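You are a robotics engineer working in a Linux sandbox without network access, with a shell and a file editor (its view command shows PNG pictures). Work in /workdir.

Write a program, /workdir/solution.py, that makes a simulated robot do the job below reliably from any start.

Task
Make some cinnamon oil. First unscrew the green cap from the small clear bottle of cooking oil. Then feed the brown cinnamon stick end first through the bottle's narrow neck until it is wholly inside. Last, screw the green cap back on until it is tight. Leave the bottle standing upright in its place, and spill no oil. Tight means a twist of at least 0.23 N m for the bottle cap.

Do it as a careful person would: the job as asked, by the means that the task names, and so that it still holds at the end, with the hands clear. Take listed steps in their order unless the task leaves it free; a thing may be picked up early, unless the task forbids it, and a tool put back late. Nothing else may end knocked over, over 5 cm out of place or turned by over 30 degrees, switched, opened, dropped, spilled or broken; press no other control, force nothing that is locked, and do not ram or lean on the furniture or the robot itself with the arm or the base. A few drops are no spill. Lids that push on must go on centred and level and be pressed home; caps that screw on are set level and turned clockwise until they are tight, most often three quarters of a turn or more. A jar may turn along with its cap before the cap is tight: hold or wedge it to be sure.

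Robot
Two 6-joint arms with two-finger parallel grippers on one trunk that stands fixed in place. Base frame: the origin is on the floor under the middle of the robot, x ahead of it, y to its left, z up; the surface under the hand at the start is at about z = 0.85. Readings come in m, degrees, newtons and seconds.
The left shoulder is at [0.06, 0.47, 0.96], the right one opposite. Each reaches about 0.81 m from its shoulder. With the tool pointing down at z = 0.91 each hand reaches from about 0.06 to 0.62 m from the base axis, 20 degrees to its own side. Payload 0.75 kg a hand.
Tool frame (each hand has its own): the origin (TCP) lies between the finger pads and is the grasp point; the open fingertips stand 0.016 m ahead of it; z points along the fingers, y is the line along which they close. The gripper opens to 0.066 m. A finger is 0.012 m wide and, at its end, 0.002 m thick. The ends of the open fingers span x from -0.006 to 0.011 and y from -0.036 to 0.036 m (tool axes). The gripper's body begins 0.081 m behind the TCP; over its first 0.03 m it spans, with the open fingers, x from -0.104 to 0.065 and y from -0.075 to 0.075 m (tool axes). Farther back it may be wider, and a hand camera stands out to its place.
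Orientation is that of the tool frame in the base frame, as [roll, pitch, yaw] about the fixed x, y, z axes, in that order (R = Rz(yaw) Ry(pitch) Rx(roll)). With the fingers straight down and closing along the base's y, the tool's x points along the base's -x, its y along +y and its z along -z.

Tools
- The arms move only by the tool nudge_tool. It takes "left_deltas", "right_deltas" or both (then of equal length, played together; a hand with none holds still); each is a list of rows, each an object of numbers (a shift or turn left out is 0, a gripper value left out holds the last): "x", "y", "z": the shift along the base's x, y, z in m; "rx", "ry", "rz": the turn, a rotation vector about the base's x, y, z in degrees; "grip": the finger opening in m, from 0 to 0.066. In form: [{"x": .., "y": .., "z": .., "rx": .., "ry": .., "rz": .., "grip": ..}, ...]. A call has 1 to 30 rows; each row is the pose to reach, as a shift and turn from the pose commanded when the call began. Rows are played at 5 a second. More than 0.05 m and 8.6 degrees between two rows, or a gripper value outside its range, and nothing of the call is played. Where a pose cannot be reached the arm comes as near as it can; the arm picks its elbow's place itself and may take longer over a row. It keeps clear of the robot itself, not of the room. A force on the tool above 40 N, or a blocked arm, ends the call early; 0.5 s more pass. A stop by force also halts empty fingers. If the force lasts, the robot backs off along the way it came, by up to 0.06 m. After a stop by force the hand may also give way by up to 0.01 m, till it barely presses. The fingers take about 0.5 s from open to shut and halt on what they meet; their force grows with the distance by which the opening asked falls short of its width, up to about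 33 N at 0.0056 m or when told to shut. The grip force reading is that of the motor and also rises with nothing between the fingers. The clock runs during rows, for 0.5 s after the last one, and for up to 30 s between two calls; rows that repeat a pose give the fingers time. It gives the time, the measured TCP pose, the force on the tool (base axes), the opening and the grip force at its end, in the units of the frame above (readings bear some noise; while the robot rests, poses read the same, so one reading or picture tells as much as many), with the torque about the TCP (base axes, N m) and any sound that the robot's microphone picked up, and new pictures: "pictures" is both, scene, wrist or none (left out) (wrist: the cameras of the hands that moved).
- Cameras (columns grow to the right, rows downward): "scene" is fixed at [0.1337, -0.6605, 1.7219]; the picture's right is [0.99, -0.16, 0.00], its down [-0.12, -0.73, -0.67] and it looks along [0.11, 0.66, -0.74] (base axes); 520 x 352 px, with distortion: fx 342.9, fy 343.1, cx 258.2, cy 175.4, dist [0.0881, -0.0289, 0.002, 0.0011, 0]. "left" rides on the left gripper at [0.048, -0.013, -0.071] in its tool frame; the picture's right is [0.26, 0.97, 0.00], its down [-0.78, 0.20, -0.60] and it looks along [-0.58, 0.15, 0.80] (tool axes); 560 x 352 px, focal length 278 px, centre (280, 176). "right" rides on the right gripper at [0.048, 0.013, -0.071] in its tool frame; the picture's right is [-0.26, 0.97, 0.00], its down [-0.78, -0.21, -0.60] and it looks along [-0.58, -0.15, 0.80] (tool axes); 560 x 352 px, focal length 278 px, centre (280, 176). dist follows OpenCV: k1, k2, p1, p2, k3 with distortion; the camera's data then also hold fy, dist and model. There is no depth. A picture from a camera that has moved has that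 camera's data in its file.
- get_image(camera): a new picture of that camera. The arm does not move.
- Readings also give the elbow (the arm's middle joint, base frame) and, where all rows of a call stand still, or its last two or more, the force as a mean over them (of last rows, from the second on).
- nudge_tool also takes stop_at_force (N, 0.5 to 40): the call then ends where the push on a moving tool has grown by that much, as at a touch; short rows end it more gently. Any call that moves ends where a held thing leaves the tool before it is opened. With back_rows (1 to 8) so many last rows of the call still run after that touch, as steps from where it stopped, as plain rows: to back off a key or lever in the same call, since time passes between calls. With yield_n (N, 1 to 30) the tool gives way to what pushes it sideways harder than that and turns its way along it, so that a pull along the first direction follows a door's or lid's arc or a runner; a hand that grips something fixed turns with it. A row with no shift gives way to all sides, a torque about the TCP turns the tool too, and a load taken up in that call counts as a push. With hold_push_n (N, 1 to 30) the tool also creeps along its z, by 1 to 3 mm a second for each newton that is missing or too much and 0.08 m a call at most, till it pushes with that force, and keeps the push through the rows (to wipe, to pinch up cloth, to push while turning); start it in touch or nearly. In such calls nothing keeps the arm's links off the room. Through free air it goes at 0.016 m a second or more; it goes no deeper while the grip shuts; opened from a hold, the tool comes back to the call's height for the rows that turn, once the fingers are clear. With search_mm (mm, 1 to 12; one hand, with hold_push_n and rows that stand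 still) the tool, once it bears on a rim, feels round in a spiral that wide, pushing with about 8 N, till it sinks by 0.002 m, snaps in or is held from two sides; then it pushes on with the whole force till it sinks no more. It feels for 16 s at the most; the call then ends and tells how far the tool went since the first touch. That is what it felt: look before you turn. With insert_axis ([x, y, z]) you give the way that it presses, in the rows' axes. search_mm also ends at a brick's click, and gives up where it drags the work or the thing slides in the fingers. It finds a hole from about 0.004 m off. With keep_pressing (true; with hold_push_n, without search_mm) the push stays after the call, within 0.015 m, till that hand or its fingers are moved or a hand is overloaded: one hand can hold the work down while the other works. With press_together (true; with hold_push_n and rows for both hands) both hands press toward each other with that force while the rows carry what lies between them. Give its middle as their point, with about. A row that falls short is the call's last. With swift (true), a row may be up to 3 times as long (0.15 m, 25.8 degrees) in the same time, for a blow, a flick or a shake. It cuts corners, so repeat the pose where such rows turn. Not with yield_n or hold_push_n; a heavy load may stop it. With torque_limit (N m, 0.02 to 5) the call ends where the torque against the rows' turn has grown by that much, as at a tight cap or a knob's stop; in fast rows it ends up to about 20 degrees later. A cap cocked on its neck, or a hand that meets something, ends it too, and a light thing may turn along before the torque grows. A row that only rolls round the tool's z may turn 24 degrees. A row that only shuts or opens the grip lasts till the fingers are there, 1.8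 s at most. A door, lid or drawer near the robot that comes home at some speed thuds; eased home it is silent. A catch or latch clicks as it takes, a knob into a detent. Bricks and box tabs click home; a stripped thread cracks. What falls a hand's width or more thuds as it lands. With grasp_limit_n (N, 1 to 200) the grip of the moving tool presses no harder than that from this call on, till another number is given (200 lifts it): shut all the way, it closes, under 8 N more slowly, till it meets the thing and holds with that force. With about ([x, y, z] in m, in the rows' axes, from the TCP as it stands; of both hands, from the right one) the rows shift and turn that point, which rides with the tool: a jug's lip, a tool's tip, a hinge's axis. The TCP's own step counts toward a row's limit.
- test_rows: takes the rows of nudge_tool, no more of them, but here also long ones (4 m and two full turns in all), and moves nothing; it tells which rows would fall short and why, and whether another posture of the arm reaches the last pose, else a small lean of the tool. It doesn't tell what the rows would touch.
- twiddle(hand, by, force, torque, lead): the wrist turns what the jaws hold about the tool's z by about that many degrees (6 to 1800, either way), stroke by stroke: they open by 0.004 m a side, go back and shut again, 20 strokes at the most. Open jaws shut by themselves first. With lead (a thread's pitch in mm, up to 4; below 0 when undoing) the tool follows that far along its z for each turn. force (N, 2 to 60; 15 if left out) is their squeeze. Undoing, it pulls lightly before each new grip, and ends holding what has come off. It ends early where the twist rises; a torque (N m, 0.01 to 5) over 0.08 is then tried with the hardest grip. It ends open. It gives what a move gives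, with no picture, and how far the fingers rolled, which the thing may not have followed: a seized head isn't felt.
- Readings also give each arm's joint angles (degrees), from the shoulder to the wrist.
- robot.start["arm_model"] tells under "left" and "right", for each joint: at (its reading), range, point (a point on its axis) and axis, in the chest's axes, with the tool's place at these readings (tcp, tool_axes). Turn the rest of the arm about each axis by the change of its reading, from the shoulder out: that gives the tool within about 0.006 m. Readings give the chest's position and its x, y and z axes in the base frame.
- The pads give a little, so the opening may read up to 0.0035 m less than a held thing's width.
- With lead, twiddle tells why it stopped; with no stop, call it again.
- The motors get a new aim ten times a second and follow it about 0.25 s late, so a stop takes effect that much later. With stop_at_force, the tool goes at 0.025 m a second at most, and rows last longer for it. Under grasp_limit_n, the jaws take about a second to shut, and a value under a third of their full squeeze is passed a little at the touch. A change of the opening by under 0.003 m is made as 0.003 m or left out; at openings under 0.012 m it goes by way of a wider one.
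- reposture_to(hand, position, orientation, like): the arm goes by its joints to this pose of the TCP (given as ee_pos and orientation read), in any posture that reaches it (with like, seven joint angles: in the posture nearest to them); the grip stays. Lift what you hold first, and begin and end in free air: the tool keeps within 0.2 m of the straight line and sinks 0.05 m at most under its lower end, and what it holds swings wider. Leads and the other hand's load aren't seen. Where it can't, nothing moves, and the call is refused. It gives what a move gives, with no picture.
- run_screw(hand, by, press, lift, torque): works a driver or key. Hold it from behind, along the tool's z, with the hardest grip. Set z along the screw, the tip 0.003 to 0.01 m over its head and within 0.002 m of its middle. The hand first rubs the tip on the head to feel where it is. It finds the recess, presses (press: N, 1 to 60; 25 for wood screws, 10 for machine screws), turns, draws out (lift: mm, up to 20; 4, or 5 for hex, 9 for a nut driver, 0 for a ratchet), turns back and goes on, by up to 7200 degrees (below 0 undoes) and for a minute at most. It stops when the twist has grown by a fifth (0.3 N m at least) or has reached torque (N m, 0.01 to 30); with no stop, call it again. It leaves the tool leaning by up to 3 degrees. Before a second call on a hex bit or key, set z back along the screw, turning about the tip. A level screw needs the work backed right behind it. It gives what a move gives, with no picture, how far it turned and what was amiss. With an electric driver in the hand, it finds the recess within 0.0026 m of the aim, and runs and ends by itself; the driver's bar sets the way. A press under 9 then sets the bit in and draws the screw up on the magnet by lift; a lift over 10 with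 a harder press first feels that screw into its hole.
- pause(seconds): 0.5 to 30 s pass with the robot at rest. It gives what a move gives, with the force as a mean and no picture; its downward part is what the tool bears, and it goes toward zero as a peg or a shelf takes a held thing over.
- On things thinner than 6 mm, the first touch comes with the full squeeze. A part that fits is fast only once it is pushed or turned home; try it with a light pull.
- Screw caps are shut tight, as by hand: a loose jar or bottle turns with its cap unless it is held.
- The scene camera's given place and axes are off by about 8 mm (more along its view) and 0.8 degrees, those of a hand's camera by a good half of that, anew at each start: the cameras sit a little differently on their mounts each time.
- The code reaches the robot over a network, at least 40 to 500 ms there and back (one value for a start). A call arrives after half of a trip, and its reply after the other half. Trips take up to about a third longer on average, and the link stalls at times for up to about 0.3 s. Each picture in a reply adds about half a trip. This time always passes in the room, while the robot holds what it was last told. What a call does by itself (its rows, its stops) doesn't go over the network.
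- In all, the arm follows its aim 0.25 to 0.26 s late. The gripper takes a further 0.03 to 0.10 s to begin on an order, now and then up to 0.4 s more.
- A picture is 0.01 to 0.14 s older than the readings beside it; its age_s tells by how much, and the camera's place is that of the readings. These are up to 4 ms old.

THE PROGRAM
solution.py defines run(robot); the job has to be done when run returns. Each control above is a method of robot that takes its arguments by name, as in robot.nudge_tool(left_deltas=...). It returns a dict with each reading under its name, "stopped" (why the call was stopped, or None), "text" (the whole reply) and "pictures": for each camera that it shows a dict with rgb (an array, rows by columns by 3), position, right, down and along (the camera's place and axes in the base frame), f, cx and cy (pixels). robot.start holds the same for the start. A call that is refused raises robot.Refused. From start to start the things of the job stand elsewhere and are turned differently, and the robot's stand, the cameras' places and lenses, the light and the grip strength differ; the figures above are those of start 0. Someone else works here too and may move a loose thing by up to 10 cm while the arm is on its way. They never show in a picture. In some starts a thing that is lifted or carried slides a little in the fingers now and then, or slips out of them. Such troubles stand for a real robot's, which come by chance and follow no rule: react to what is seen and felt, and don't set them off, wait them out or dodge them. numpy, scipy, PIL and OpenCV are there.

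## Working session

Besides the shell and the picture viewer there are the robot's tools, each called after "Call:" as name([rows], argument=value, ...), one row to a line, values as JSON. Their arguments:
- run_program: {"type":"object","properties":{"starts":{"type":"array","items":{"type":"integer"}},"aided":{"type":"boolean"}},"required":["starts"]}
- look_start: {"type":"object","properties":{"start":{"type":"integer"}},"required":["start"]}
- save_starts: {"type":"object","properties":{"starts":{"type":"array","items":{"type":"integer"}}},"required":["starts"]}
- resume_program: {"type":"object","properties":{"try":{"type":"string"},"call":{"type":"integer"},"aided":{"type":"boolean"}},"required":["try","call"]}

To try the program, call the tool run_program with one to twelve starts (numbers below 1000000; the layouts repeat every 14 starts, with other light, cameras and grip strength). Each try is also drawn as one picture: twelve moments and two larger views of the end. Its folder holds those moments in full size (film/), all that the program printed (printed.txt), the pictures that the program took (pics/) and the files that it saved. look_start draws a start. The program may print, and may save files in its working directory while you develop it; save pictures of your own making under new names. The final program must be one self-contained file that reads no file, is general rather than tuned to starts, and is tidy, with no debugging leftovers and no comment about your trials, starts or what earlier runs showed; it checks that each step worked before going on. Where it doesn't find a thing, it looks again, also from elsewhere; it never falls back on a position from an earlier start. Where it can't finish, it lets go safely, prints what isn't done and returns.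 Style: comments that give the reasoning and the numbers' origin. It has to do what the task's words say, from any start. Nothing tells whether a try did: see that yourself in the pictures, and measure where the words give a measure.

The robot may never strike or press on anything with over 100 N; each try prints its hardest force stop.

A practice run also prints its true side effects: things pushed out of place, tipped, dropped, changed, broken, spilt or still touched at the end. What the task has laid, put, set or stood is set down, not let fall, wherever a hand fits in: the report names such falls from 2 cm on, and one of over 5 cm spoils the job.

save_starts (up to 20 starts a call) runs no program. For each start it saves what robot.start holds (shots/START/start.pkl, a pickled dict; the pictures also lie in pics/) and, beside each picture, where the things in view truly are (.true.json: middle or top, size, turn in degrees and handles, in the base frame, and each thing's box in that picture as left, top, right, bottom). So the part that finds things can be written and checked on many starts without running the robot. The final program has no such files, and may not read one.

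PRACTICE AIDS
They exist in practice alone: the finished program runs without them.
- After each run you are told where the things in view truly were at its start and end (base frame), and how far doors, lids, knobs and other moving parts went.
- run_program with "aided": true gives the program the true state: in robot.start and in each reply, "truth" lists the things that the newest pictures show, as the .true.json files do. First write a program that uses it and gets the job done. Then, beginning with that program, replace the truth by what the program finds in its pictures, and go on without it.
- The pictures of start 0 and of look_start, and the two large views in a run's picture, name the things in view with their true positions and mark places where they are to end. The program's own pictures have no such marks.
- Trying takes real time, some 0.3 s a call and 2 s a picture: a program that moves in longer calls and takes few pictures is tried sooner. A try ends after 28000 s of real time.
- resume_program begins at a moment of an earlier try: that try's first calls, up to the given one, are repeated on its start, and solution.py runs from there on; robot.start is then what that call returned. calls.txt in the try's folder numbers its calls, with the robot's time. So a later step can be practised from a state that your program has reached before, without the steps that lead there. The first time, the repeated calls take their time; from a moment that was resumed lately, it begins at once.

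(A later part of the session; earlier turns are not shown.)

View /tmp/m.png

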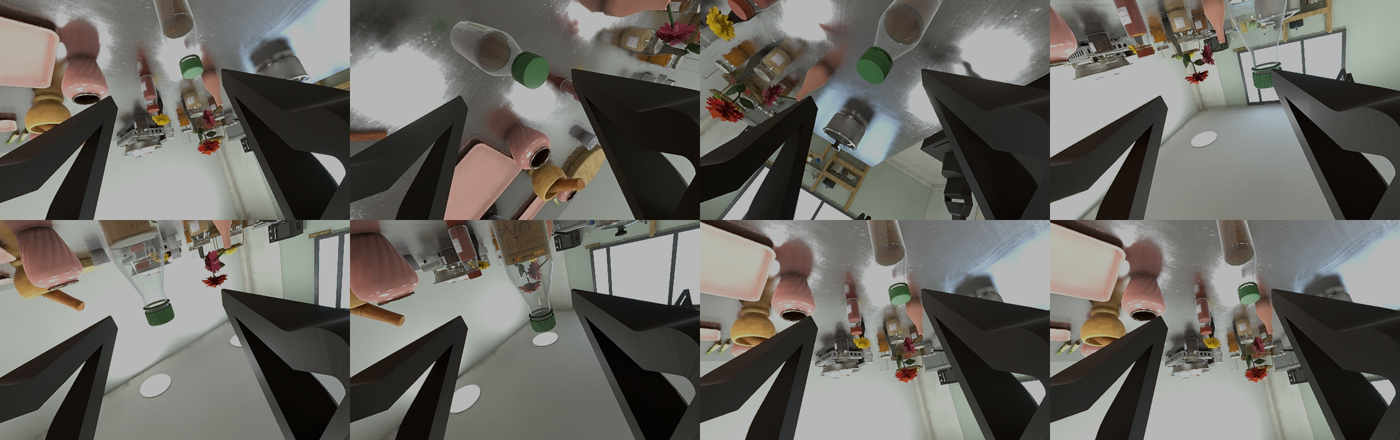

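```bash
cd /workdir; cmp solution.py /tmp/solution_v3.py && echo same; wc -l solution.py; python3 -m py_compile solution.py && echo ok; ls; ls runs 2>/dev/null | tail -5; cat /tmp/mont_check.py
```

```text
same
1589 solution.py
ok
__pycache__
dev
pics
runs
shots
solution.py
start0
066_start2009
067_start2009
068_start2009
069_start2009
070_start2009
import glob,os,sys
from PIL import Image, ImageDraw
run=sys.argv[1]
ds=sorted(glob.glob(f'runs/{run}_start*'),key=lambda d:int(d.split('start')[1]))
W,H=336,211
M=Image.new('RGB',(W*6,H*((len(ds)+2)//3)))
import numpy as np, json
for i,d in enumerate(ds):
    ps=sorted(glob.glob(d+'/pics/*.png'))
    names=[os.path.basename(p) for p in ps]
    # first right picture after the last sideways (watch) left picture
    last_watch=None
    for k,p in enumerate(ps):
        if p.endswith('_left.png'):
            j=json.load(open(p[:-4]+'.json'))
            r=j.get('right') or j.get('camera',{}).get('right')
            if r is not None and abs(r[2])>0.7: last_watch=k
    a=next(p for p in ps[last_watch:] if p.endswith('_right.png'))
    b=[p for p in ps if p.endswith('_right.png')][-1]
    for c,p in enumerate((a,b)):
        im=Image.open(p).convert('RGB').rotate(180).resize((W,H))
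        ImageDraw.Draw(im).text((4,4),f'{d.split("start")[1]} {os.path.basename(p)}',fill=(255,255,0))
        M.paste(im,(((i%3)*2+c)*W,(i//3)*H))
M.save('/tmp/m_check.png')
```

```bash
cd /workdir; sed -n 1,420p solution.py
```

```text
"""Cinnamon oil: unscrew the bottle's cap, feed the stick in through the neck, screw the cap on tight.

The neck leaves the stick 4 mm of play and the cap 1 mm, while the readings and the cameras' mounts are
off by more than that. So each hand's camera is first calibrated on its own fingers, each arm on the
standing cap, and every fine move is steered by pictures.

The right hand carries the bottle to a spot that both hands reach well, and holds it while the left one
unscrews the cap. The left hand keeps the cap, and its camera guides the stick that the right hand lowers
into the neck. Then it sets the cap on and turns it until the twist has built up, and the right hand
stands the bottle back where it was.

Lengths are in metres, angles in degrees, places in the base frame unless said otherwise.
"""
import warnings
from contextlib import suppress
from itertools import chain, product

import cv2
import numpy as np
from scipy.ndimage import map_coordinates
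from scipy.optimize import least_squares
from scipy.spatial.distance import cdist
from scipy.spatial.transform import Rotation

# Sizes of the things, measured with the calibrated hand cameras.
COUNTER = 0.850                 # height of the work top
STAND = 0.833                   # and of the robot's stand, which adjoins it
BOTTLE_R = 0.027
CAP_R, CAP_H = 0.0157, 0.016
CAP_Z = COUNTER + 0.173         # middle of the shut cap on the standing bottle
MOUTH_Z = COUNTER + 0.178
PITCH = 0.0044                  # the cap rises 3.3 mm over the three quarter turn of its thread
RING_R, RING_Z = 0.0144, COUNTER + 0.1615       # middle line of the tamper ring
STICK_L, STICK_W, STICK_H = 0.085, 0.014, 0.011
OPEN = 0.066                    # the gripper's full opening
UP = np.array([0.0, 0.0, 1.0])


class Trouble(Exception):
    """Something did not work."""


class Refusal(Trouble):
    """The robot would not make a move."""


# ---------------------------------------------------------------- geometry

def unit(v):
    v = np.asarray(v, float)
    return v / np.linalg.norm(v, axis=-1, keepdims=True)


def turn(vector):
    """Rotation matrix of a rotation vector in degrees."""
    return Rotation.from_rotvec(np.asarray(vector, float), degrees=True).as_matrix()


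def turn_of(R):
    """Rotation vector, in degrees, of a rotation matrix."""
    return Rotation.from_matrix(R).as_rotvec(degrees=True)


def angle(a, b):
    return float(np.degrees(np.arccos(np.clip(unit(a) @ unit(b), -1, 1))))


def swing(a, b):
    """The smallest rotation that takes direction a to direction b."""
    axis = np.cross(unit(a), unit(b))
    return turn(axis / max(np.linalg.norm(axis), 1e-9) * angle(a, b))


def flat(heading):
    return np.array([np.cos(np.radians(heading)), np.sin(np.radians(heading)), 0.0])


def heading_of(v):
    return float(np.degrees(np.arctan2(v[1], v[0])))


def at_height(p, z):
    return np.array([p[0], p[1], z])


def tool(heading, pitch, roll=0.0):
    """Tool axes: fingers along `heading`, `pitch` degrees below level. At roll 0
    they close level and the camera hangs below (or behind) them."""
    z = flat(heading) * np.cos(np.radians(pitch)) - UP * np.sin(np.radians(pitch))
    y = flat(heading + 90)
    return np.column_stack([np.cross(y, z), y, z]) @ turn([0, 0, roll])


def across(axis):
    """Two unit vectors square to `axis` and to each other."""
    a = unit(np.cross(axis, np.eye(3)[np.argmin(np.abs(axis))]))
    return np.array([a, np.cross(axis, a)])


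# ---------------------------------------------------------------- pictures

def colour_gains(rgb):
    """The gains that undo a camera's colour cast. Steel, walls and robot are grey and fill most of a picture,
    so its median tint is that cast. All colour figures below hold for the room's slightly warm light,
    in which grey has 3 % more red and 5 % less blue than green."""
    pixels = np.asarray(rgb, float).reshape(-1, 3)
    pixels = pixels[(pixels.min(1) > 15) & (pixels.max(1) < 240)]       # neither lost in the grain nor burnt out
    return np.array([1.03, 1.0, 0.95]) / np.median(pixels / pixels[:, 1:2], axis=0)


class View:
    """A picture together with the best known pose of its camera."""

    def __init__(self, picture, origin=None, axes=None):
        self.rgb = np.asarray(picture["rgb"])
        self.origin = np.array(picture["position"], float) if origin is None else origin
        self.axes = (np.column_stack([picture[k] for k in ("right", "down", "along")])
                     if axes is None else axes)
        self.focal = np.array([picture["f"], picture.get("fy", picture["f"])], float)
        # Pixel centres lie at whole array indices, half a pixel short of the given centre.
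        self.centre = np.array([picture["cx"], picture["cy"]], float) - 0.5
        self.dist = np.array(picture.get("dist", np.zeros(5)), float)

    def local(self, points):
        return (np.asarray(points) - self.origin) @ self.axes

    def project(self, points):
        c = self.local(points)
        xy = c[..., :2] / np.maximum(c[..., 2:], 1e-3)
        if self.dist.any():
            k1, k2, p1, p2, k3 = self.dist
            x, y = xy[..., 0], xy[..., 1]
            r2 = x * x + y * y
            radial = 1 + r2 * (k1 + r2 * (k2 + r2 * k3))
            xy = np.stack([x * radial + 2 * p1 * x * y + p2 * (r2 + 2 * x * x),
                           y * radial + p1 * (r2 + 2 * y * y) + 2 * p2 * x * y], -1)
        return self.centre + self.focal * xy

    def ray(self, pixels):
        xy = (np.asarray(pixels, float) - self.centre) / self.focal
        if self.dist.any():
            xy = cv2.undistortPoints(xy.reshape(-1, 1, 2), np.eye(3), self.dist).reshape(xy.shape)
        return unit(np.concatenate([xy, np.ones_like(xy[..., :1])], -1) @ self.axes.T)

    def on_level(self, pixels, z):
        """Where the pixels' rays meet the level plane at height z."""
        d = self.ray(pixels)
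        return self.origin + d * (z - self.origin[2]) / np.minimum(d[..., 2:], -1e-3)

    def inside(self, pixels, margin=2):
        size = np.array(self.rgb.shape[1::-1])
        return np.all((pixels >= margin) & (pixels <= size - 1 - margin), axis=-1)

    def pixels_per_m(self, point):
        return self.focal[0] / max(self.local(point)[2], 1e-3)

    def smooth(self, sigma=0.7):
        return cv2.GaussianBlur(self.rgb.astype(np.float32), (0, 0), sigma)


def sample(image, pixels):
    return map_coordinates(image, [pixels[..., 1], pixels[..., 0]], order=1, mode="nearest")


def find_peaks(measure, pixels, normals, reach):
    """Along each normal, the place within `reach` pixels where `measure` is greatest,
    to a fraction of a pixel, and how great it is there."""
    steps = np.arange(-reach, reach + 0.01, 0.25)
    value = measure(pixels[:, None] + normals[:, None] * steps[None, :, None], normals[:, None])
    peak = value.max(1)
    near = np.abs(steps - steps[value.argmax(1)][:, None]) < 2
    weight = np.maximum(value - 0.5 * peak[:, None], 0) * near
    offset = (weight * steps).sum(1) / np.maximum(weight.sum(1), 1e-9)
    return pixels + normals * offset[:, None], peak


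def find_edges(image, pixels, normals, reach):
    """Where `image` rises most steeply along each normal, and by how much."""
    def rise(at, n):
        return sample(image, at + 0.75 * n) - sample(image, at - 0.75 * n)
    return find_peaks(rise, pixels, normals, reach)


def normals_of(view, points, tangents):
    """The points' pixels, and the normals there of the curves along `tangents`."""
    pixels = view.project(points)
    along = unit(view.project(points + 1e-4 * tangents) - pixels)
    return pixels, np.column_stack([along[:, 1], -along[:, 0]])


def softened(gaps, scale):
    """Misfits whose squares grow only slowly beyond `scale` (Cauchy), so that stray edges count little."""
    return np.sign(gaps) * scale * np.sqrt(np.log1p((gaps / scale) ** 2))


def blobs(mask, least):
    """Pixel coordinates of each connected patch of at least `least` pixels."""
    count, labels, stats, _ = cv2.connectedComponentsWithStats(mask.astype(np.uint8))
    return [np.argwhere(labels == i)[:, ::-1].astype(float)
            for i in range(1, count) if stats[i, cv2.CC_STAT_AREA] >= least]


# ---- the fingers: they tell how a hand's camera really sits on its mount

def finger_outline(opening):
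    """Points on the three straight edges by which each finger stands out against the
    counter (tool frame), their tangents, and the finger's side. The figures are the
    fingers' measured shape, good to 0.1 pixel."""
    points, tangents, sides = [], [], []
    for side in (-1, 1):
        y = side * (opening / 2 - 0.00013)
        for start, way, lengths in (
                ([-0.0007, y, 0.016], [1, 0, 0], np.linspace(0.0012, 0.0088, 8)),
                ([-0.0007, y, 0.016], [0.323, -side * 0.081, 1], -np.linspace(0.002, 0.035, 16)),
                ([0.0093, y + side * 0.00175, 0.016], [0.2, side * 0.436, -1], np.linspace(0.002, 0.028, 16))):
            points.append(np.array(start) + np.outer(lengths, way))
            tangents += [unit(way)] * len(lengths)
            sides += [side] * len(lengths)
    return np.vstack(points), np.array(tangents), np.array(sides)[:, None]


def fit_mount(pictures, origin, axes):
    """The camera's true place and axes in the tool frame, from pictures of the empty
    fingers [(picture, opening)], and the share of edge points that agree with it."""
    def view_at(picture, error):
        return View(picture, origin + error[:3], turn(error[3:]) @ axes)

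    greys = [View(picture).smooth().mean(2) + 10 for picture, _ in pictures]
    # The mount is up to 15 mm off: try every shift, scoring dark inside and light outside.
    steps = np.arange(-0.018, 0.0181, 0.0012)
    shifts = np.stack(np.meshgrid(steps, steps, steps), -1).reshape(-1, 3)
    score = 0
    for (picture, opening), grey in zip(pictures, greys):
        points, tangents, sides = (a[::2] for a in finger_outline(opening))
        view = view_at(picture, np.zeros(6))
        out = 3 * sides * normals_of(view, points, tangents)[1]
        pixels, shade = view.project(points - shifts[:, None]), np.log(grey)
        score = score + np.clip(sample(shade, pixels + out) - sample(shade, pixels - out), -0.4, 0.4).mean(1)
    error = np.r_[shifts[np.argmax(score)], 0, 0, 0]
    for reach in (6, 4, 2, 2):
        seen = []
        for (picture, opening), grey in zip(pictures, greys):
            points, tangents, sides = finger_outline(opening)
            pixels, normals = normals_of(view_at(picture, error), points, tangents)
            edges, rise = find_edges(grey, pixels, normals * sides, reach)
            seen.append((picture, points[rise > 8], edges[rise > 8], normals[rise > 8]))

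        def misfit(e):
            gaps = [((view_at(picture, e).project(points) - edges) * normals).sum(1) / 0.4
                    for picture, points, edges, normals in seen]
            return np.concatenate(gaps + [e[:3] / 0.006, e[3:] / 0.2])
        fit = least_squares(misfit, error, x_scale="jac", loss="cauchy", f_scale=1.5)
        error = fit.x
    agree = np.sum(np.abs(fit.fun[:-6]) < 2.5) / (len(points) * len(pictures))
    return origin + error[:3], turn(error[3:]) @ axes, agree


# ---- the green cap

def greenness(rgb):
    """Rises from 0 on greys in proportion to the green in a pixel, glare or not."""
    return rgb[..., 1] - 0.5 * (rgb[..., 0] + rgb[..., 2])


def green_mask(view, level=0.13):
    rgb = view.smooth(0.8)
    return (rgb[..., 1] - np.maximum(rgb[..., 0], rgb[..., 2])) / (rgb[..., 1] + 20) > level


def cap_outline(eye, centre, axis=UP):
    """Points on the outline of the cap's green outside as seen from `eye`, their
    tangents, and which of them lie on the rim of its open side."""
    a, b = across(axis)
    phi = np.linspace(0, 2 * np.pi, 72, endpoint=False)[:, None]
    out, round_ = a * np.cos(phi) + b * np.sin(phi), b * np.cos(phi) - a * np.sin(phi)
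    facing, parts = out @ (eye - centre) > CAP_R, []
    for end in (1, -1):
        edge = facing != (end * (eye - centre) @ axis > CAP_H / 2)
        parts.append((centre + CAP_R * out[edge] + end * CAP_H / 2 * axis, round_[edge], np.full(edge.sum(), end < 0)))
    x, y = (eye - centre) @ a, (eye - centre) @ b
    if np.hypot(x, y) > CAP_R:
        for side in (-1, 1):
            phi = np.arctan2(y, x) + side * np.arccos(CAP_R / np.hypot(x, y))
            wall = centre + CAP_R * (a * np.cos(phi) + b * np.sin(phi))
            points = wall + np.outer(np.linspace(-0.4, 0.4, 8) * CAP_H, axis)
            parts.append((points, np.tile(axis, (8, 1)), np.zeros(8, bool)))
    return [np.concatenate(p) for p in zip(*parts)]


def outward(view, centre, axis):
    """As cap_outline, with the outline's outward normals in the picture for its tangents."""
    points, tangents, rim = cap_outline(view.origin, centre, axis)
    pixels, normals = normals_of(view, points, tangents)
    return points, normals * np.sign(((pixels - pixels.mean(0)) * normals).sum(1))[:, None], rim


def fit_cap(view, centre, axis=None, play=0.05):
    """Moves the cap's outline onto the picture's green edges, by about `play` at most up or down. Gives its
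    middle, its axis and the share of the outline that lies on such an edge. With a guess of the `axis` it is
    free to tilt; else it is level on the bottle, where the green tamper ring blurs its lower rim."""
    image, start = -greenness(view.smooth()), centre
    axis, sway, rim_weight = (UP, 1e-3, 0.2) if axis is None else (axis, 20.0, 1.0)
    for reach in (6, 6, 4, 3, 2, 2):
        points, normals, rim = outward(view, centre, axis)
        pixels = view.project(points)
        edges, rise = find_edges(image, pixels, normals, reach)
        weights = np.where(rim, rim_weight, 1.0)
        used = weights * (rise > 2.5) * view.inside(pixels, reach + 1)

        def gaps(x):
            moved = centre + x[:3] + (points - centre) @ turn(x[3:] * sway @ across(axis)).T
            return ((view.project(moved) - edges) * normals).sum(1)

        def misfit(x):
            return np.r_[softened(gaps(x) * used, reach / 4), x[:3] / 0.05, x[3:], (centre + x[:3] - start)[2] / play]
        x = least_squares(misfit, np.zeros(5), x_scale=[1e-3, 1e-3, 1e-3, 0.1, 0.1]).x
        share = np.sum(used * (np.abs(gaps(x)) < 1.2)) / weights.sum()
        centre, axis = centre + x[:3], turn(x[3:] * sway @ across(axis)) @ axis
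    return centre, axis, share


def caps_in(view):
    """Middles of the upright caps that a hand camera's picture shows whole, clearest first.
    Lit from above the cap is a strong green; its wall alone is dull and streaked with glints."""
    found = []
    for level in (0.13, 0.07, 0.045):
        mask = cv2.morphologyEx(green_mask(view, level).astype(np.uint8), cv2.MORPH_CLOSE, np.ones((3, 3)))
        for blob in blobs(mask, 120):
            hull = cv2.moments(cv2.convexHull(blob.astype(np.float32)))
            if not view.inside(blob).all() or len(blob) < 0.6 * hull["m00"] or hull["m00"] < 100:
                continue        # cut off, or hollow like the bare tamper ring
            # Its apparent size gives its distance.
            way, distance = view.ray(np.array([hull["m10"], hull["m01"]]) / hull["m00"]), 0.15
            for _ in range(3):
                outline = view.project(cap_outline(view.origin, view.origin + distance * way)[0])
                distance *= np.sqrt(cv2.contourArea(cv2.convexHull(outline.astype(np.float32))) / hull["m00"])
            if 0.05 < distance < 0.6:
                found.append(fit_cap(view, view.origin + distance * way))
    return [centre for centre, _, share in sorted(found, key=lambda f: -f[2]) if share > 0.55]


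def on_counter(p):
    """Whether p is over the part of the counter that the hands can work on."""
    return 0.12 < p[0] < 0.70 and -0.50 < p[1] < 0.55


def cap_spots(view, z):
    """Places where the picture may show the cap with its middle at height z, likeliest first."""
    green, found = greenness(view.smooth()), []
    for blob in blobs(green_mask(view, 0.11), 12):
        centre = view.on_level(blob.mean(0), z)
        if on_counter(centre):
            outline = view.project(cap_outline(view.origin, centre)[0])
            size = len(blob) / cv2.contourArea(cv2.convexHull(outline.astype(np.float32)))
            if 0.3 < size < 2.2:
                # The cap's mirror image in the steel is far paler than the cap.
                found.append((np.mean(sample(green, blob)) * min(size, 1 / size) ** 0.5, centre))
    return [centre for _, centre in sorted(found, key=lambda f: -f[0])]


def fallen_cap(view):
    """The middle and axis of the fallen cap in a close, slanting view; or None. If it lies flat,
    the axis points to its closed side. If it lies on its side, that cannot be told."""
    green, fits = greenness(view.smooth()), []
    steps = np.arange(-0.018, 0.0181, 0.0012)
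    shifts = np.stack(np.meshgrid(steps, steps, [0.0]), -1).reshape(-1, 3)
    rests = [(UP, top + CAP_H / 2) for top in (COUNTER, STAND)]
    rests += [(flat(heading), COUNTER + CAP_R) for heading in range(0, 180, 15)]
    for spot in cap_spots(view, COUNTER + CAP_H / 2)[:2]:
        for axis, z in rests:
            centre = view.on_level(view.project(spot), z)
            points, normals, _ = outward(view, centre, axis)
            pixels = view.project(points + shifts[:, None])
            score = np.clip(sample(green, pixels - 2 * normals) - sample(green, pixels + 2 * normals), 0, 12).mean(1)
            fits.append((score.max(), centre + shifts[np.argmax(score)], axis))
    if not fits:
        return None
    _, centre, axis = max(fits, key=lambda fit: fit[0])
    fitted, tilted, share = fit_cap(view, centre, None if axis[2] else axis, play=0.002)
    if share < 0.55:
        return None
    if not axis[2]:
        return fitted, unit(at_height(tilted, 0))
    # The open side has a lit rim, and the inner wall beyond it is less than half as bright.
    out = np.array([flat(heading_of(centre - view.origin) + aside) for aside in range(-40, 41, 5)])
    rim, within = (np.median(sample(view.smooth(0.5).mean(2), view.project(fitted + CAP_H / 2 * UP + radius * out)))
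                   for radius in (CAP_R - 0.0013, CAP_R - 0.005))
    return fitted, UP if within > 0.7 * rim else -UP


# ---- the gripped bottle: its label, the oil's level and its shoulder tell whether it slides

def wall_pixels(view, middle):
    """A grid on the near side of the bottle, in rows from below the fingers up to the neck."""
    out = np.array([flat(heading_of(view.origin - middle) + aside) for aside in range(-60, 61, 3)])
    return view.project(middle + BOTTLE_R * out + np.arange(-0.04, 0.08, 0.0007)[:, None, None] * UP)


def likeness(before, now, pixels):
    """How well the edges on that grid match in two pictures: over 0.6 where only the
    room behind the bottle has changed, under 0.15 once it has slid by 3 mm."""
    old, new = (np.tanh(np.diff(sample(np.log(view.smooth().mean(2) + 20), pixels), axis=0) / 0.05).ravel()
                for view in (before, now))
    return unit(old) @ unit(new)


# ---- the green tamper ring: it stays on the clear neck and marks the open mouth

def find_ring(view, near, within, play=0.002, least=0.5):
    """The middle of the ring, sought up to `within` from `near` at the standing bottle's height
    and then let move up or down by about `play`; None if less than the share `least` of it shows."""
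    # From below it is no longer green but black against the ceiling, with four times the contrast.
    image = greenness(view.smooth()) if view.origin[2] > RING_Z else -view.smooth().mean(2) / 4
    phi = np.linspace(0, 2 * np.pi, 40, endpoint=False)
    out = np.column_stack([np.cos(phi), np.sin(phi), 0 * phi])
    tangents = np.cross(UP, out)
    # The far half shows only faintly through the neck, and a held cap may hide it.
    weights = np.where(out @ unit(at_height(view.origin - near, 0)) > -0.2, 1.0, 0.3)
    width = 0.003 * view.pixels_per_m(at_height(near, RING_Z)) + 0.5
```

Call:
run_program(starts=[2015,376,443,326,335,278,3006,3017,422,345,357,457])

```text
start 2015: the program ran to its end; ended at 562 s after 313 calls; force stops 0; side effects: none; picture: runs/071_start2015/film.png
truly, at the start (base frame, m): cooking oil bottle middle [0.444, 0.06, 0.939], turned 152.0 degrees; cinnamon stick middle [0.418, -0.16, 0.856], turned 31.0 degrees; saucepan lid middle [0.5, 0.717, 0.965], turned 90.0 degrees; teaspoon middle [0.54, -0.54, 0.857], turned 90.0 degrees; dahlia middle [0.66, 0.388, 0.952], turned -1.0 degrees; saucepan middle [0.5, 0.8, 0.899], turned 90.0 degrees; bud vase middle [0.633, 0.4, 0.917], turned 0.0 degrees
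truly, at the end (base frame, m): cooking oil bottle middle [0.446, 0.063, 0.939], turned 145.0 degrees; teaspoon middle [0.54, -0.54, 0.857], turned 90.0 degrees; dahlia middle [0.66, 0.388, 0.952], turned -1.0 degrees; bud vase middle [0.633, 0.4, 0.917], turned 0.0 degrees
The cap turned 288 degrees and took a twist of 0.54 N m.
Done: the stick is in the oil, the cap is tight and the bottle stands in its place.

start 376: the program ran to its end; ended at 656 s after 356 calls; force stops 0; side effects: none; picture: runs/071_start376/film.png
truly, at the start (base frame, m): cooking oil bottle middle [0.524, 0.078, 0.939], turned -79.0 degrees; cinnamon stick middle [0.35, -0.227, 0.856], turned 55.0 degrees; saucepan lid middle [0.5, 0.717, 0.965], turned 90.0 degrees; teaspoon middle [0.54, -0.54, 0.857], turned 90.0 degrees; dahlia middle [0.66, 0.388, 0.952], turned -1.0 degrees; saucepan middle [0.5, 0.8, 0.899], turned 90.0 degrees; bud vase middle [0.633, 0.4, 0.917], turned 0.0 degrees
truly, at the end (base frame, m): cooking oil bottle middle [0.526, 0.079, 0.939], turned -74.0 degrees; teaspoon middle [0.54, -0.54, 0.857], turned 90.0 degrees; dahlia middle [0.66, 0.388, 0.952], turned -1.0 degrees
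The cap turned 273 degrees and took a twist of 0.69 N m.
Done: the stick is in the oil, the cap is tight and the bottle stands in its place.

start 443: the program ran to its end; ended at 425 s after 225 calls; force stops 0; side effects: none; picture: runs/071_start443/film.png
truly, at the start (base frame, m): cooking oil bottle middle [0.268, -0.03, 0.939], turned -31.0 degrees; cinnamon stick middle [0.455, -0.054, 0.856], turned 5.0 degrees; saucepan lid middle [0.5, 0.667, 0.965], turned 90.0 degrees; teaspoon middle [0.54, -0.59, 0.857], turned 90.0 degrees; saucepan middle [0.5, 0.75, 0.899], turned 90.0 degrees; dahlia middle [0.66, 0.338, 0.952], turned -1.0 degrees; bud vase middle [0.633, 0.35, 0.917], turned 0.0 degrees
truly, at the end (base frame, m): cooking oil bottle middle [0.268, -0.03, 0.939], turned -31.0 degrees; teaspoon middle [0.54, -0.59, 0.857], turned 90.0 degrees; bud vase middle [0.633, 0.35, 0.917], turned 0.0 degrees
The cap turned 273 degrees and took a twist of 0.65 N m.
Done: the stick is in the oil, the cap is tight and the bottle stands in its place.

start 326: the program ran to its end; ended at 337 s after 169 calls; force stops 0; side effects: none; picture: runs/071_start326/film.png
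truly, at the start (base frame, m): cooking oil bottle middle [0.336, 0.114, 0.939], turned 50.0 degrees; cinnamon stick middle [0.466, -0.178, 0.856], turned 178.0 degrees; saucepan lid middle [0.55, 0.617, 0.965], turned 90.0 degrees; bottle cap middle [0.336, 0.114, 1.023], turned 50.0 degrees; saucepan middle [0.55, 0.7, 0.899], turned 90.0 degrees; teaspoon middle [0.59, -0.64, 0.857], turned 90.0 degrees
truly, at the end (base frame, m): cooking oil bottle middle [0.336, 0.106, 0.939], turned 44.0 degrees; bottle cap middle [0.336, 0.106, 1.023], turned 99.0 degrees; teaspoon middle [0.59, -0.64, 0.857], turned 90.0 degrees
The cap turned 274 degrees and took a twist of 0.47 N m.
Done: the stick is in the oil, the cap is tight and the bottle stands in its place.

start 335: the program ran to its end; ended at 378 s after 222 calls; force stops 0; side effects: none; picture: runs/071_start335/film.png
truly, at the start (base frame, m): cooking oil bottle middle [0.444, 0.06, 0.939], turned 152.0 degrees; cinnamon stick middle [0.418, -0.16, 0.856], turned 31.0 degrees; saucepan lid middle [0.5, 0.717, 0.965], turned 90.0 degrees; teaspoon middle [0.54, -0.54, 0.857], turned 90.0 degrees; dahlia middle [0.66, 0.388, 0.952], turned -1.0 degrees; saucepan middle [0.5, 0.8, 0.899], turned 90.0 degrees; bud vase middle [0.633, 0.4, 0.917], turned 0.0 degrees
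truly, at the end (base frame, m): cooking oil bottle middle [0.443, 0.06, 0.939], turned 151.0 degrees; saucepan lid middle [0.5, 0.717, 0.965], turned 90.0 degrees; teaspoon middle [0.54, -0.54, 0.857], turned 90.0 degrees; dahlia middle [0.66, 0.388, 0.952], turned -1.0 degrees; saucepan middle [0.5, 0.8, 0.899], turned 90.0 degrees; bud vase middle [0.633, 0.4, 0.917], turned 0.0 degrees
The cap turned 274 degrees and took a twist of 0.55 N m.
Done: the stick is in the oil, the cap is tight and the bottle stands in its place.

start 278: the program ran to its end; ended at 495 s after 293 calls; force stops 0; side effects: none; picture: runs/071_start278/film.png
truly, at the start (base frame, m): cooking oil bottle middle [0.524, 0.078, 0.939], turned -79.0 degrees; cinnamon stick middle [0.35, -0.227, 0.856], turned 55.0 degrees; saucepan lid middle [0.5, 0.717, 0.965], turned 90.0 degrees; teaspoon middle [0.54, -0.54, 0.857], turned 90.0 degrees; dahlia middle [0.66, 0.388, 0.952], turned -1.0 degrees; saucepan middle [0.5, 0.8, 0.899], turned 90.0 degrees; bud vase middle [0.633, 0.4, 0.917], turned 0.0 degrees
truly, at the end (base frame, m): cooking oil bottle middle [0.525, 0.078, 0.939], turned -75.0 degrees; teaspoon middle [0.54, -0.54, 0.857], turned 90.0 degrees
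The cap turned 273 degrees and took a twist of 0.67 N m.
Done: the stick is in the oil, the cap is tight and the bottle stands in its place.

start 3006: the program ran to its end; ended at 405 s after 212 calls; force stops 0; side effects: none; picture: runs/071_start3006/film.png
truly, at the start (base frame, m): cooking oil bottle middle [0.324, 0.022, 0.939], turned 177.0 degrees; cinnamon stick middle [0.255, -0.14, 0.856], turned -81.0 degrees; saucepan lid middle [0.5, 0.717, 0.965], turned 90.0 degrees; teaspoon middle [0.54, -0.54, 0.857], turned 90.0 degrees; bottle cap middle [0.517, 0.18, 0.961], turned 0.0 degrees; dahlia middle [0.66, 0.388, 0.952], turned -1.0 degrees; saucepan middle [0.5, 0.8, 0.899], turned 90.0 degrees; bud vase middle [0.633, 0.4, 0.917], turned 0.0 degrees; chilli sauce bottle middle [0.517, 0.18, 0.908], turned 0.0 degrees
truly, at the end (base frame, m): cooking oil bottle middle [0.324, 0.021, 0.939], turned 176.0 degrees; teaspoon middle [0.54, -0.54, 0.857], turned 90.0 degrees; bottle cap middle [0.517, 0.18, 0.961], turned 0.0 degrees
The cap turned 273 degrees and took a twist of 0.65 N m.
Done: the stick is in the oil, the cap is tight and the bottle stands in its place.

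start 3017: the program ran to its end; ended at 434 s after 252 calls; force stops 0; side effects: none; picture: runs/071_start3017/film.png
truly, at the start (base frame, m): cooking oil bottle middle [0.37, -0.008, 0.939], turned -98.0 degrees; cinnamon stick middle [0.464, -0.282, 0.856], turned -11.0 degrees; bottle cap middle [0.37, -0.008, 1.023], turned -98.0 degrees; saucepan lid middle [0.5, 0.667, 0.965], turned 90.0 degrees; saucepan middle [0.5, 0.75, 0.899], turned 90.0 degrees; dahlia middle [0.66, 0.338, 0.952], turned -1.0 degrees; bud vase middle [0.633, 0.35, 0.917], turned 0.0 degrees
truly, at the end (base frame, m): cooking oil bottle middle [0.368, -0.004, 0.939], turned -97.0 degrees; bottle cap middle [0.368, -0.004, 1.023], turned -37.0 degrees; saucepan lid middle [0.5, 0.667, 0.965], turned 90.0 degrees; saucepan middle [0.5, 0.75, 0.899], turned 90.0 degrees
Setback in putting the cinnamon stick in: stopped (right hand): the held thing left the tool; the commanded pose is now the measured one.
The cap turned 273 degrees and took a twist of 0.71 N m.
Done: the stick is in the oil, the cap is tight and the bottle stands in its place.

start 422: the program ran to its end; ended at 403 s after 238 calls; force stops 0; side effects: none; picture: runs/071_start422/film.png
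truly, at the start (base frame, m): cooking oil bottle middle [0.498, -0.001, 0.939], turned -175.0 degrees; cinnamon stick middle [0.454, -0.162, 0.856], turned 49.0 degrees; saucepan lid middle [0.55, 0.717, 0.965], turned 90.0 degrees; teaspoon middle [0.59, -0.54, 0.857], turned 90.0 degrees
truly, at the end (base frame, m): cooking oil bottle middle [0.495, -0.003, 0.939], turned 179.0 degrees; saucepan lid middle [0.55, 0.717, 0.965], turned 90.0 degrees; teaspoon middle [0.59, -0.54, 0.857], turned 90.0 degrees
The cap turned 274 degrees and took a twist of 0.47 N m.
Done: the stick is in the oil, the cap is tight and the bottle stands in its place.

start 345: the program ran to its end; ended at 384 s after 229 calls; force stops 0; side effects: none; picture: runs/071_start345/film.png
truly, at the start (base frame, m): cooking oil bottle middle [0.268, -0.03, 0.939], turned -31.0 degrees; cinnamon stick middle [0.455, -0.054, 0.856], turned 5.0 degrees; bottle cap middle [0.268, -0.03, 1.023], turned -31.0 degrees; saucepan lid middle [0.5, 0.667, 0.965], turned 90.0 degrees; saucepan middle [0.5, 0.75, 0.899], turned 90.0 degrees; dahlia middle [0.66, 0.338, 0.952], turned -1.0 degrees; bud vase middle [0.633, 0.35, 0.917], turned 0.0 degrees
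truly, at the end (base frame, m): cooking oil bottle middle [0.269, -0.029, 0.939], turned -33.0 degrees; bottle cap middle [0.269, -0.029, 1.023], turned 26.0 degrees
The cap turned 273 degrees and took a twist of 0.64 N m.
Done: the stick is in the oil, the cap is tight and the bottle stands in its place.

start 357: the program ran to its end; ended at 399 s after 233 calls; force stops 0; side effects: none; picture: runs/071_start357/film.png
truly, at the start (base frame, m): cooking oil bottle middle [0.37, -0.008, 0.939], turned -98.0 degrees; cinnamon stick middle [0.464, -0.282, 0.856], turned -11.0 degrees; saucepan lid middle [0.5, 0.667, 0.965], turned 90.0 degrees; teaspoon middle [0.54, -0.59, 0.857], turned 90.0 degrees; saucepan middle [0.5, 0.75, 0.899], turned 90.0 degrees; dahlia middle [0.66, 0.338, 0.952], turned -1.0 degrees; bud vase middle [0.633, 0.35, 0.917], turned 0.0 degrees
truly, at the end (base frame, m): cooking oil bottle middle [0.371, -0.009, 0.939], turned -99.0 degrees; saucepan lid middle [0.5, 0.667, 0.965], turned 90.0 degrees; teaspoon middle [0.54, -0.59, 0.857], turned 90.0 degrees; saucepan middle [0.5, 0.75, 0.899], turned 90.0 degrees; dahlia middle [0.66, 0.338, 0.952], turned -1.0 degrees; bud vase middle [0.633, 0.35, 0.917], turned 0.0 degrees
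The cap turned 273 degrees and took a twist of 0.71 N m.
Done: the stick is in the oil, the cap is tight and the bottle stands in its place.

start 457: the program ran to its end; ended at 474 s after 255 calls; force stops 0; side effects: none; picture: runs/071_start457/film.png
truly, at the start (base frame, m): cooking oil bottle middle [0.268, -0.03, 0.939], turned -31.0 degrees; cinnamon stick middle [0.455, -0.054, 0.856], turned 5.0 degrees; bottle cap middle [0.268, -0.03, 1.023], turned -31.0 degrees; saucepan lid middle [0.5, 0.667, 0.965], turned 90.0 degrees; saucepan middle [0.5, 0.75, 0.899], turned 90.0 degrees; dahlia middle [0.66, 0.338, 0.952], turned -1.0 degrees; bud vase middle [0.633, 0.35, 0.917], turned 0.0 degrees
truly, at the end (base frame, m): cooking oil bottle middle [0.269, -0.029, 0.939], turned -34.0 degrees; bottle cap middle [0.269, -0.029, 1.023], turned 29.0 degrees; saucepan lid middle [0.5, 0.667, 0.965], turned 90.0 degrees; saucepan middle [0.5, 0.75, 0.899], turned 90.0 degrees; dahlia middle [0.66, 0.338, 0.952], turned -1.0 degrees
The cap turned 273 degrees and took a twist of 0.65 N m.
Done: the stick is in the oil, the cap is tight and the bottle stands in its place.
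```

```bash
cd /workdir; python3 /tmp/mont_check.py 071
```

```text
(no output)
```

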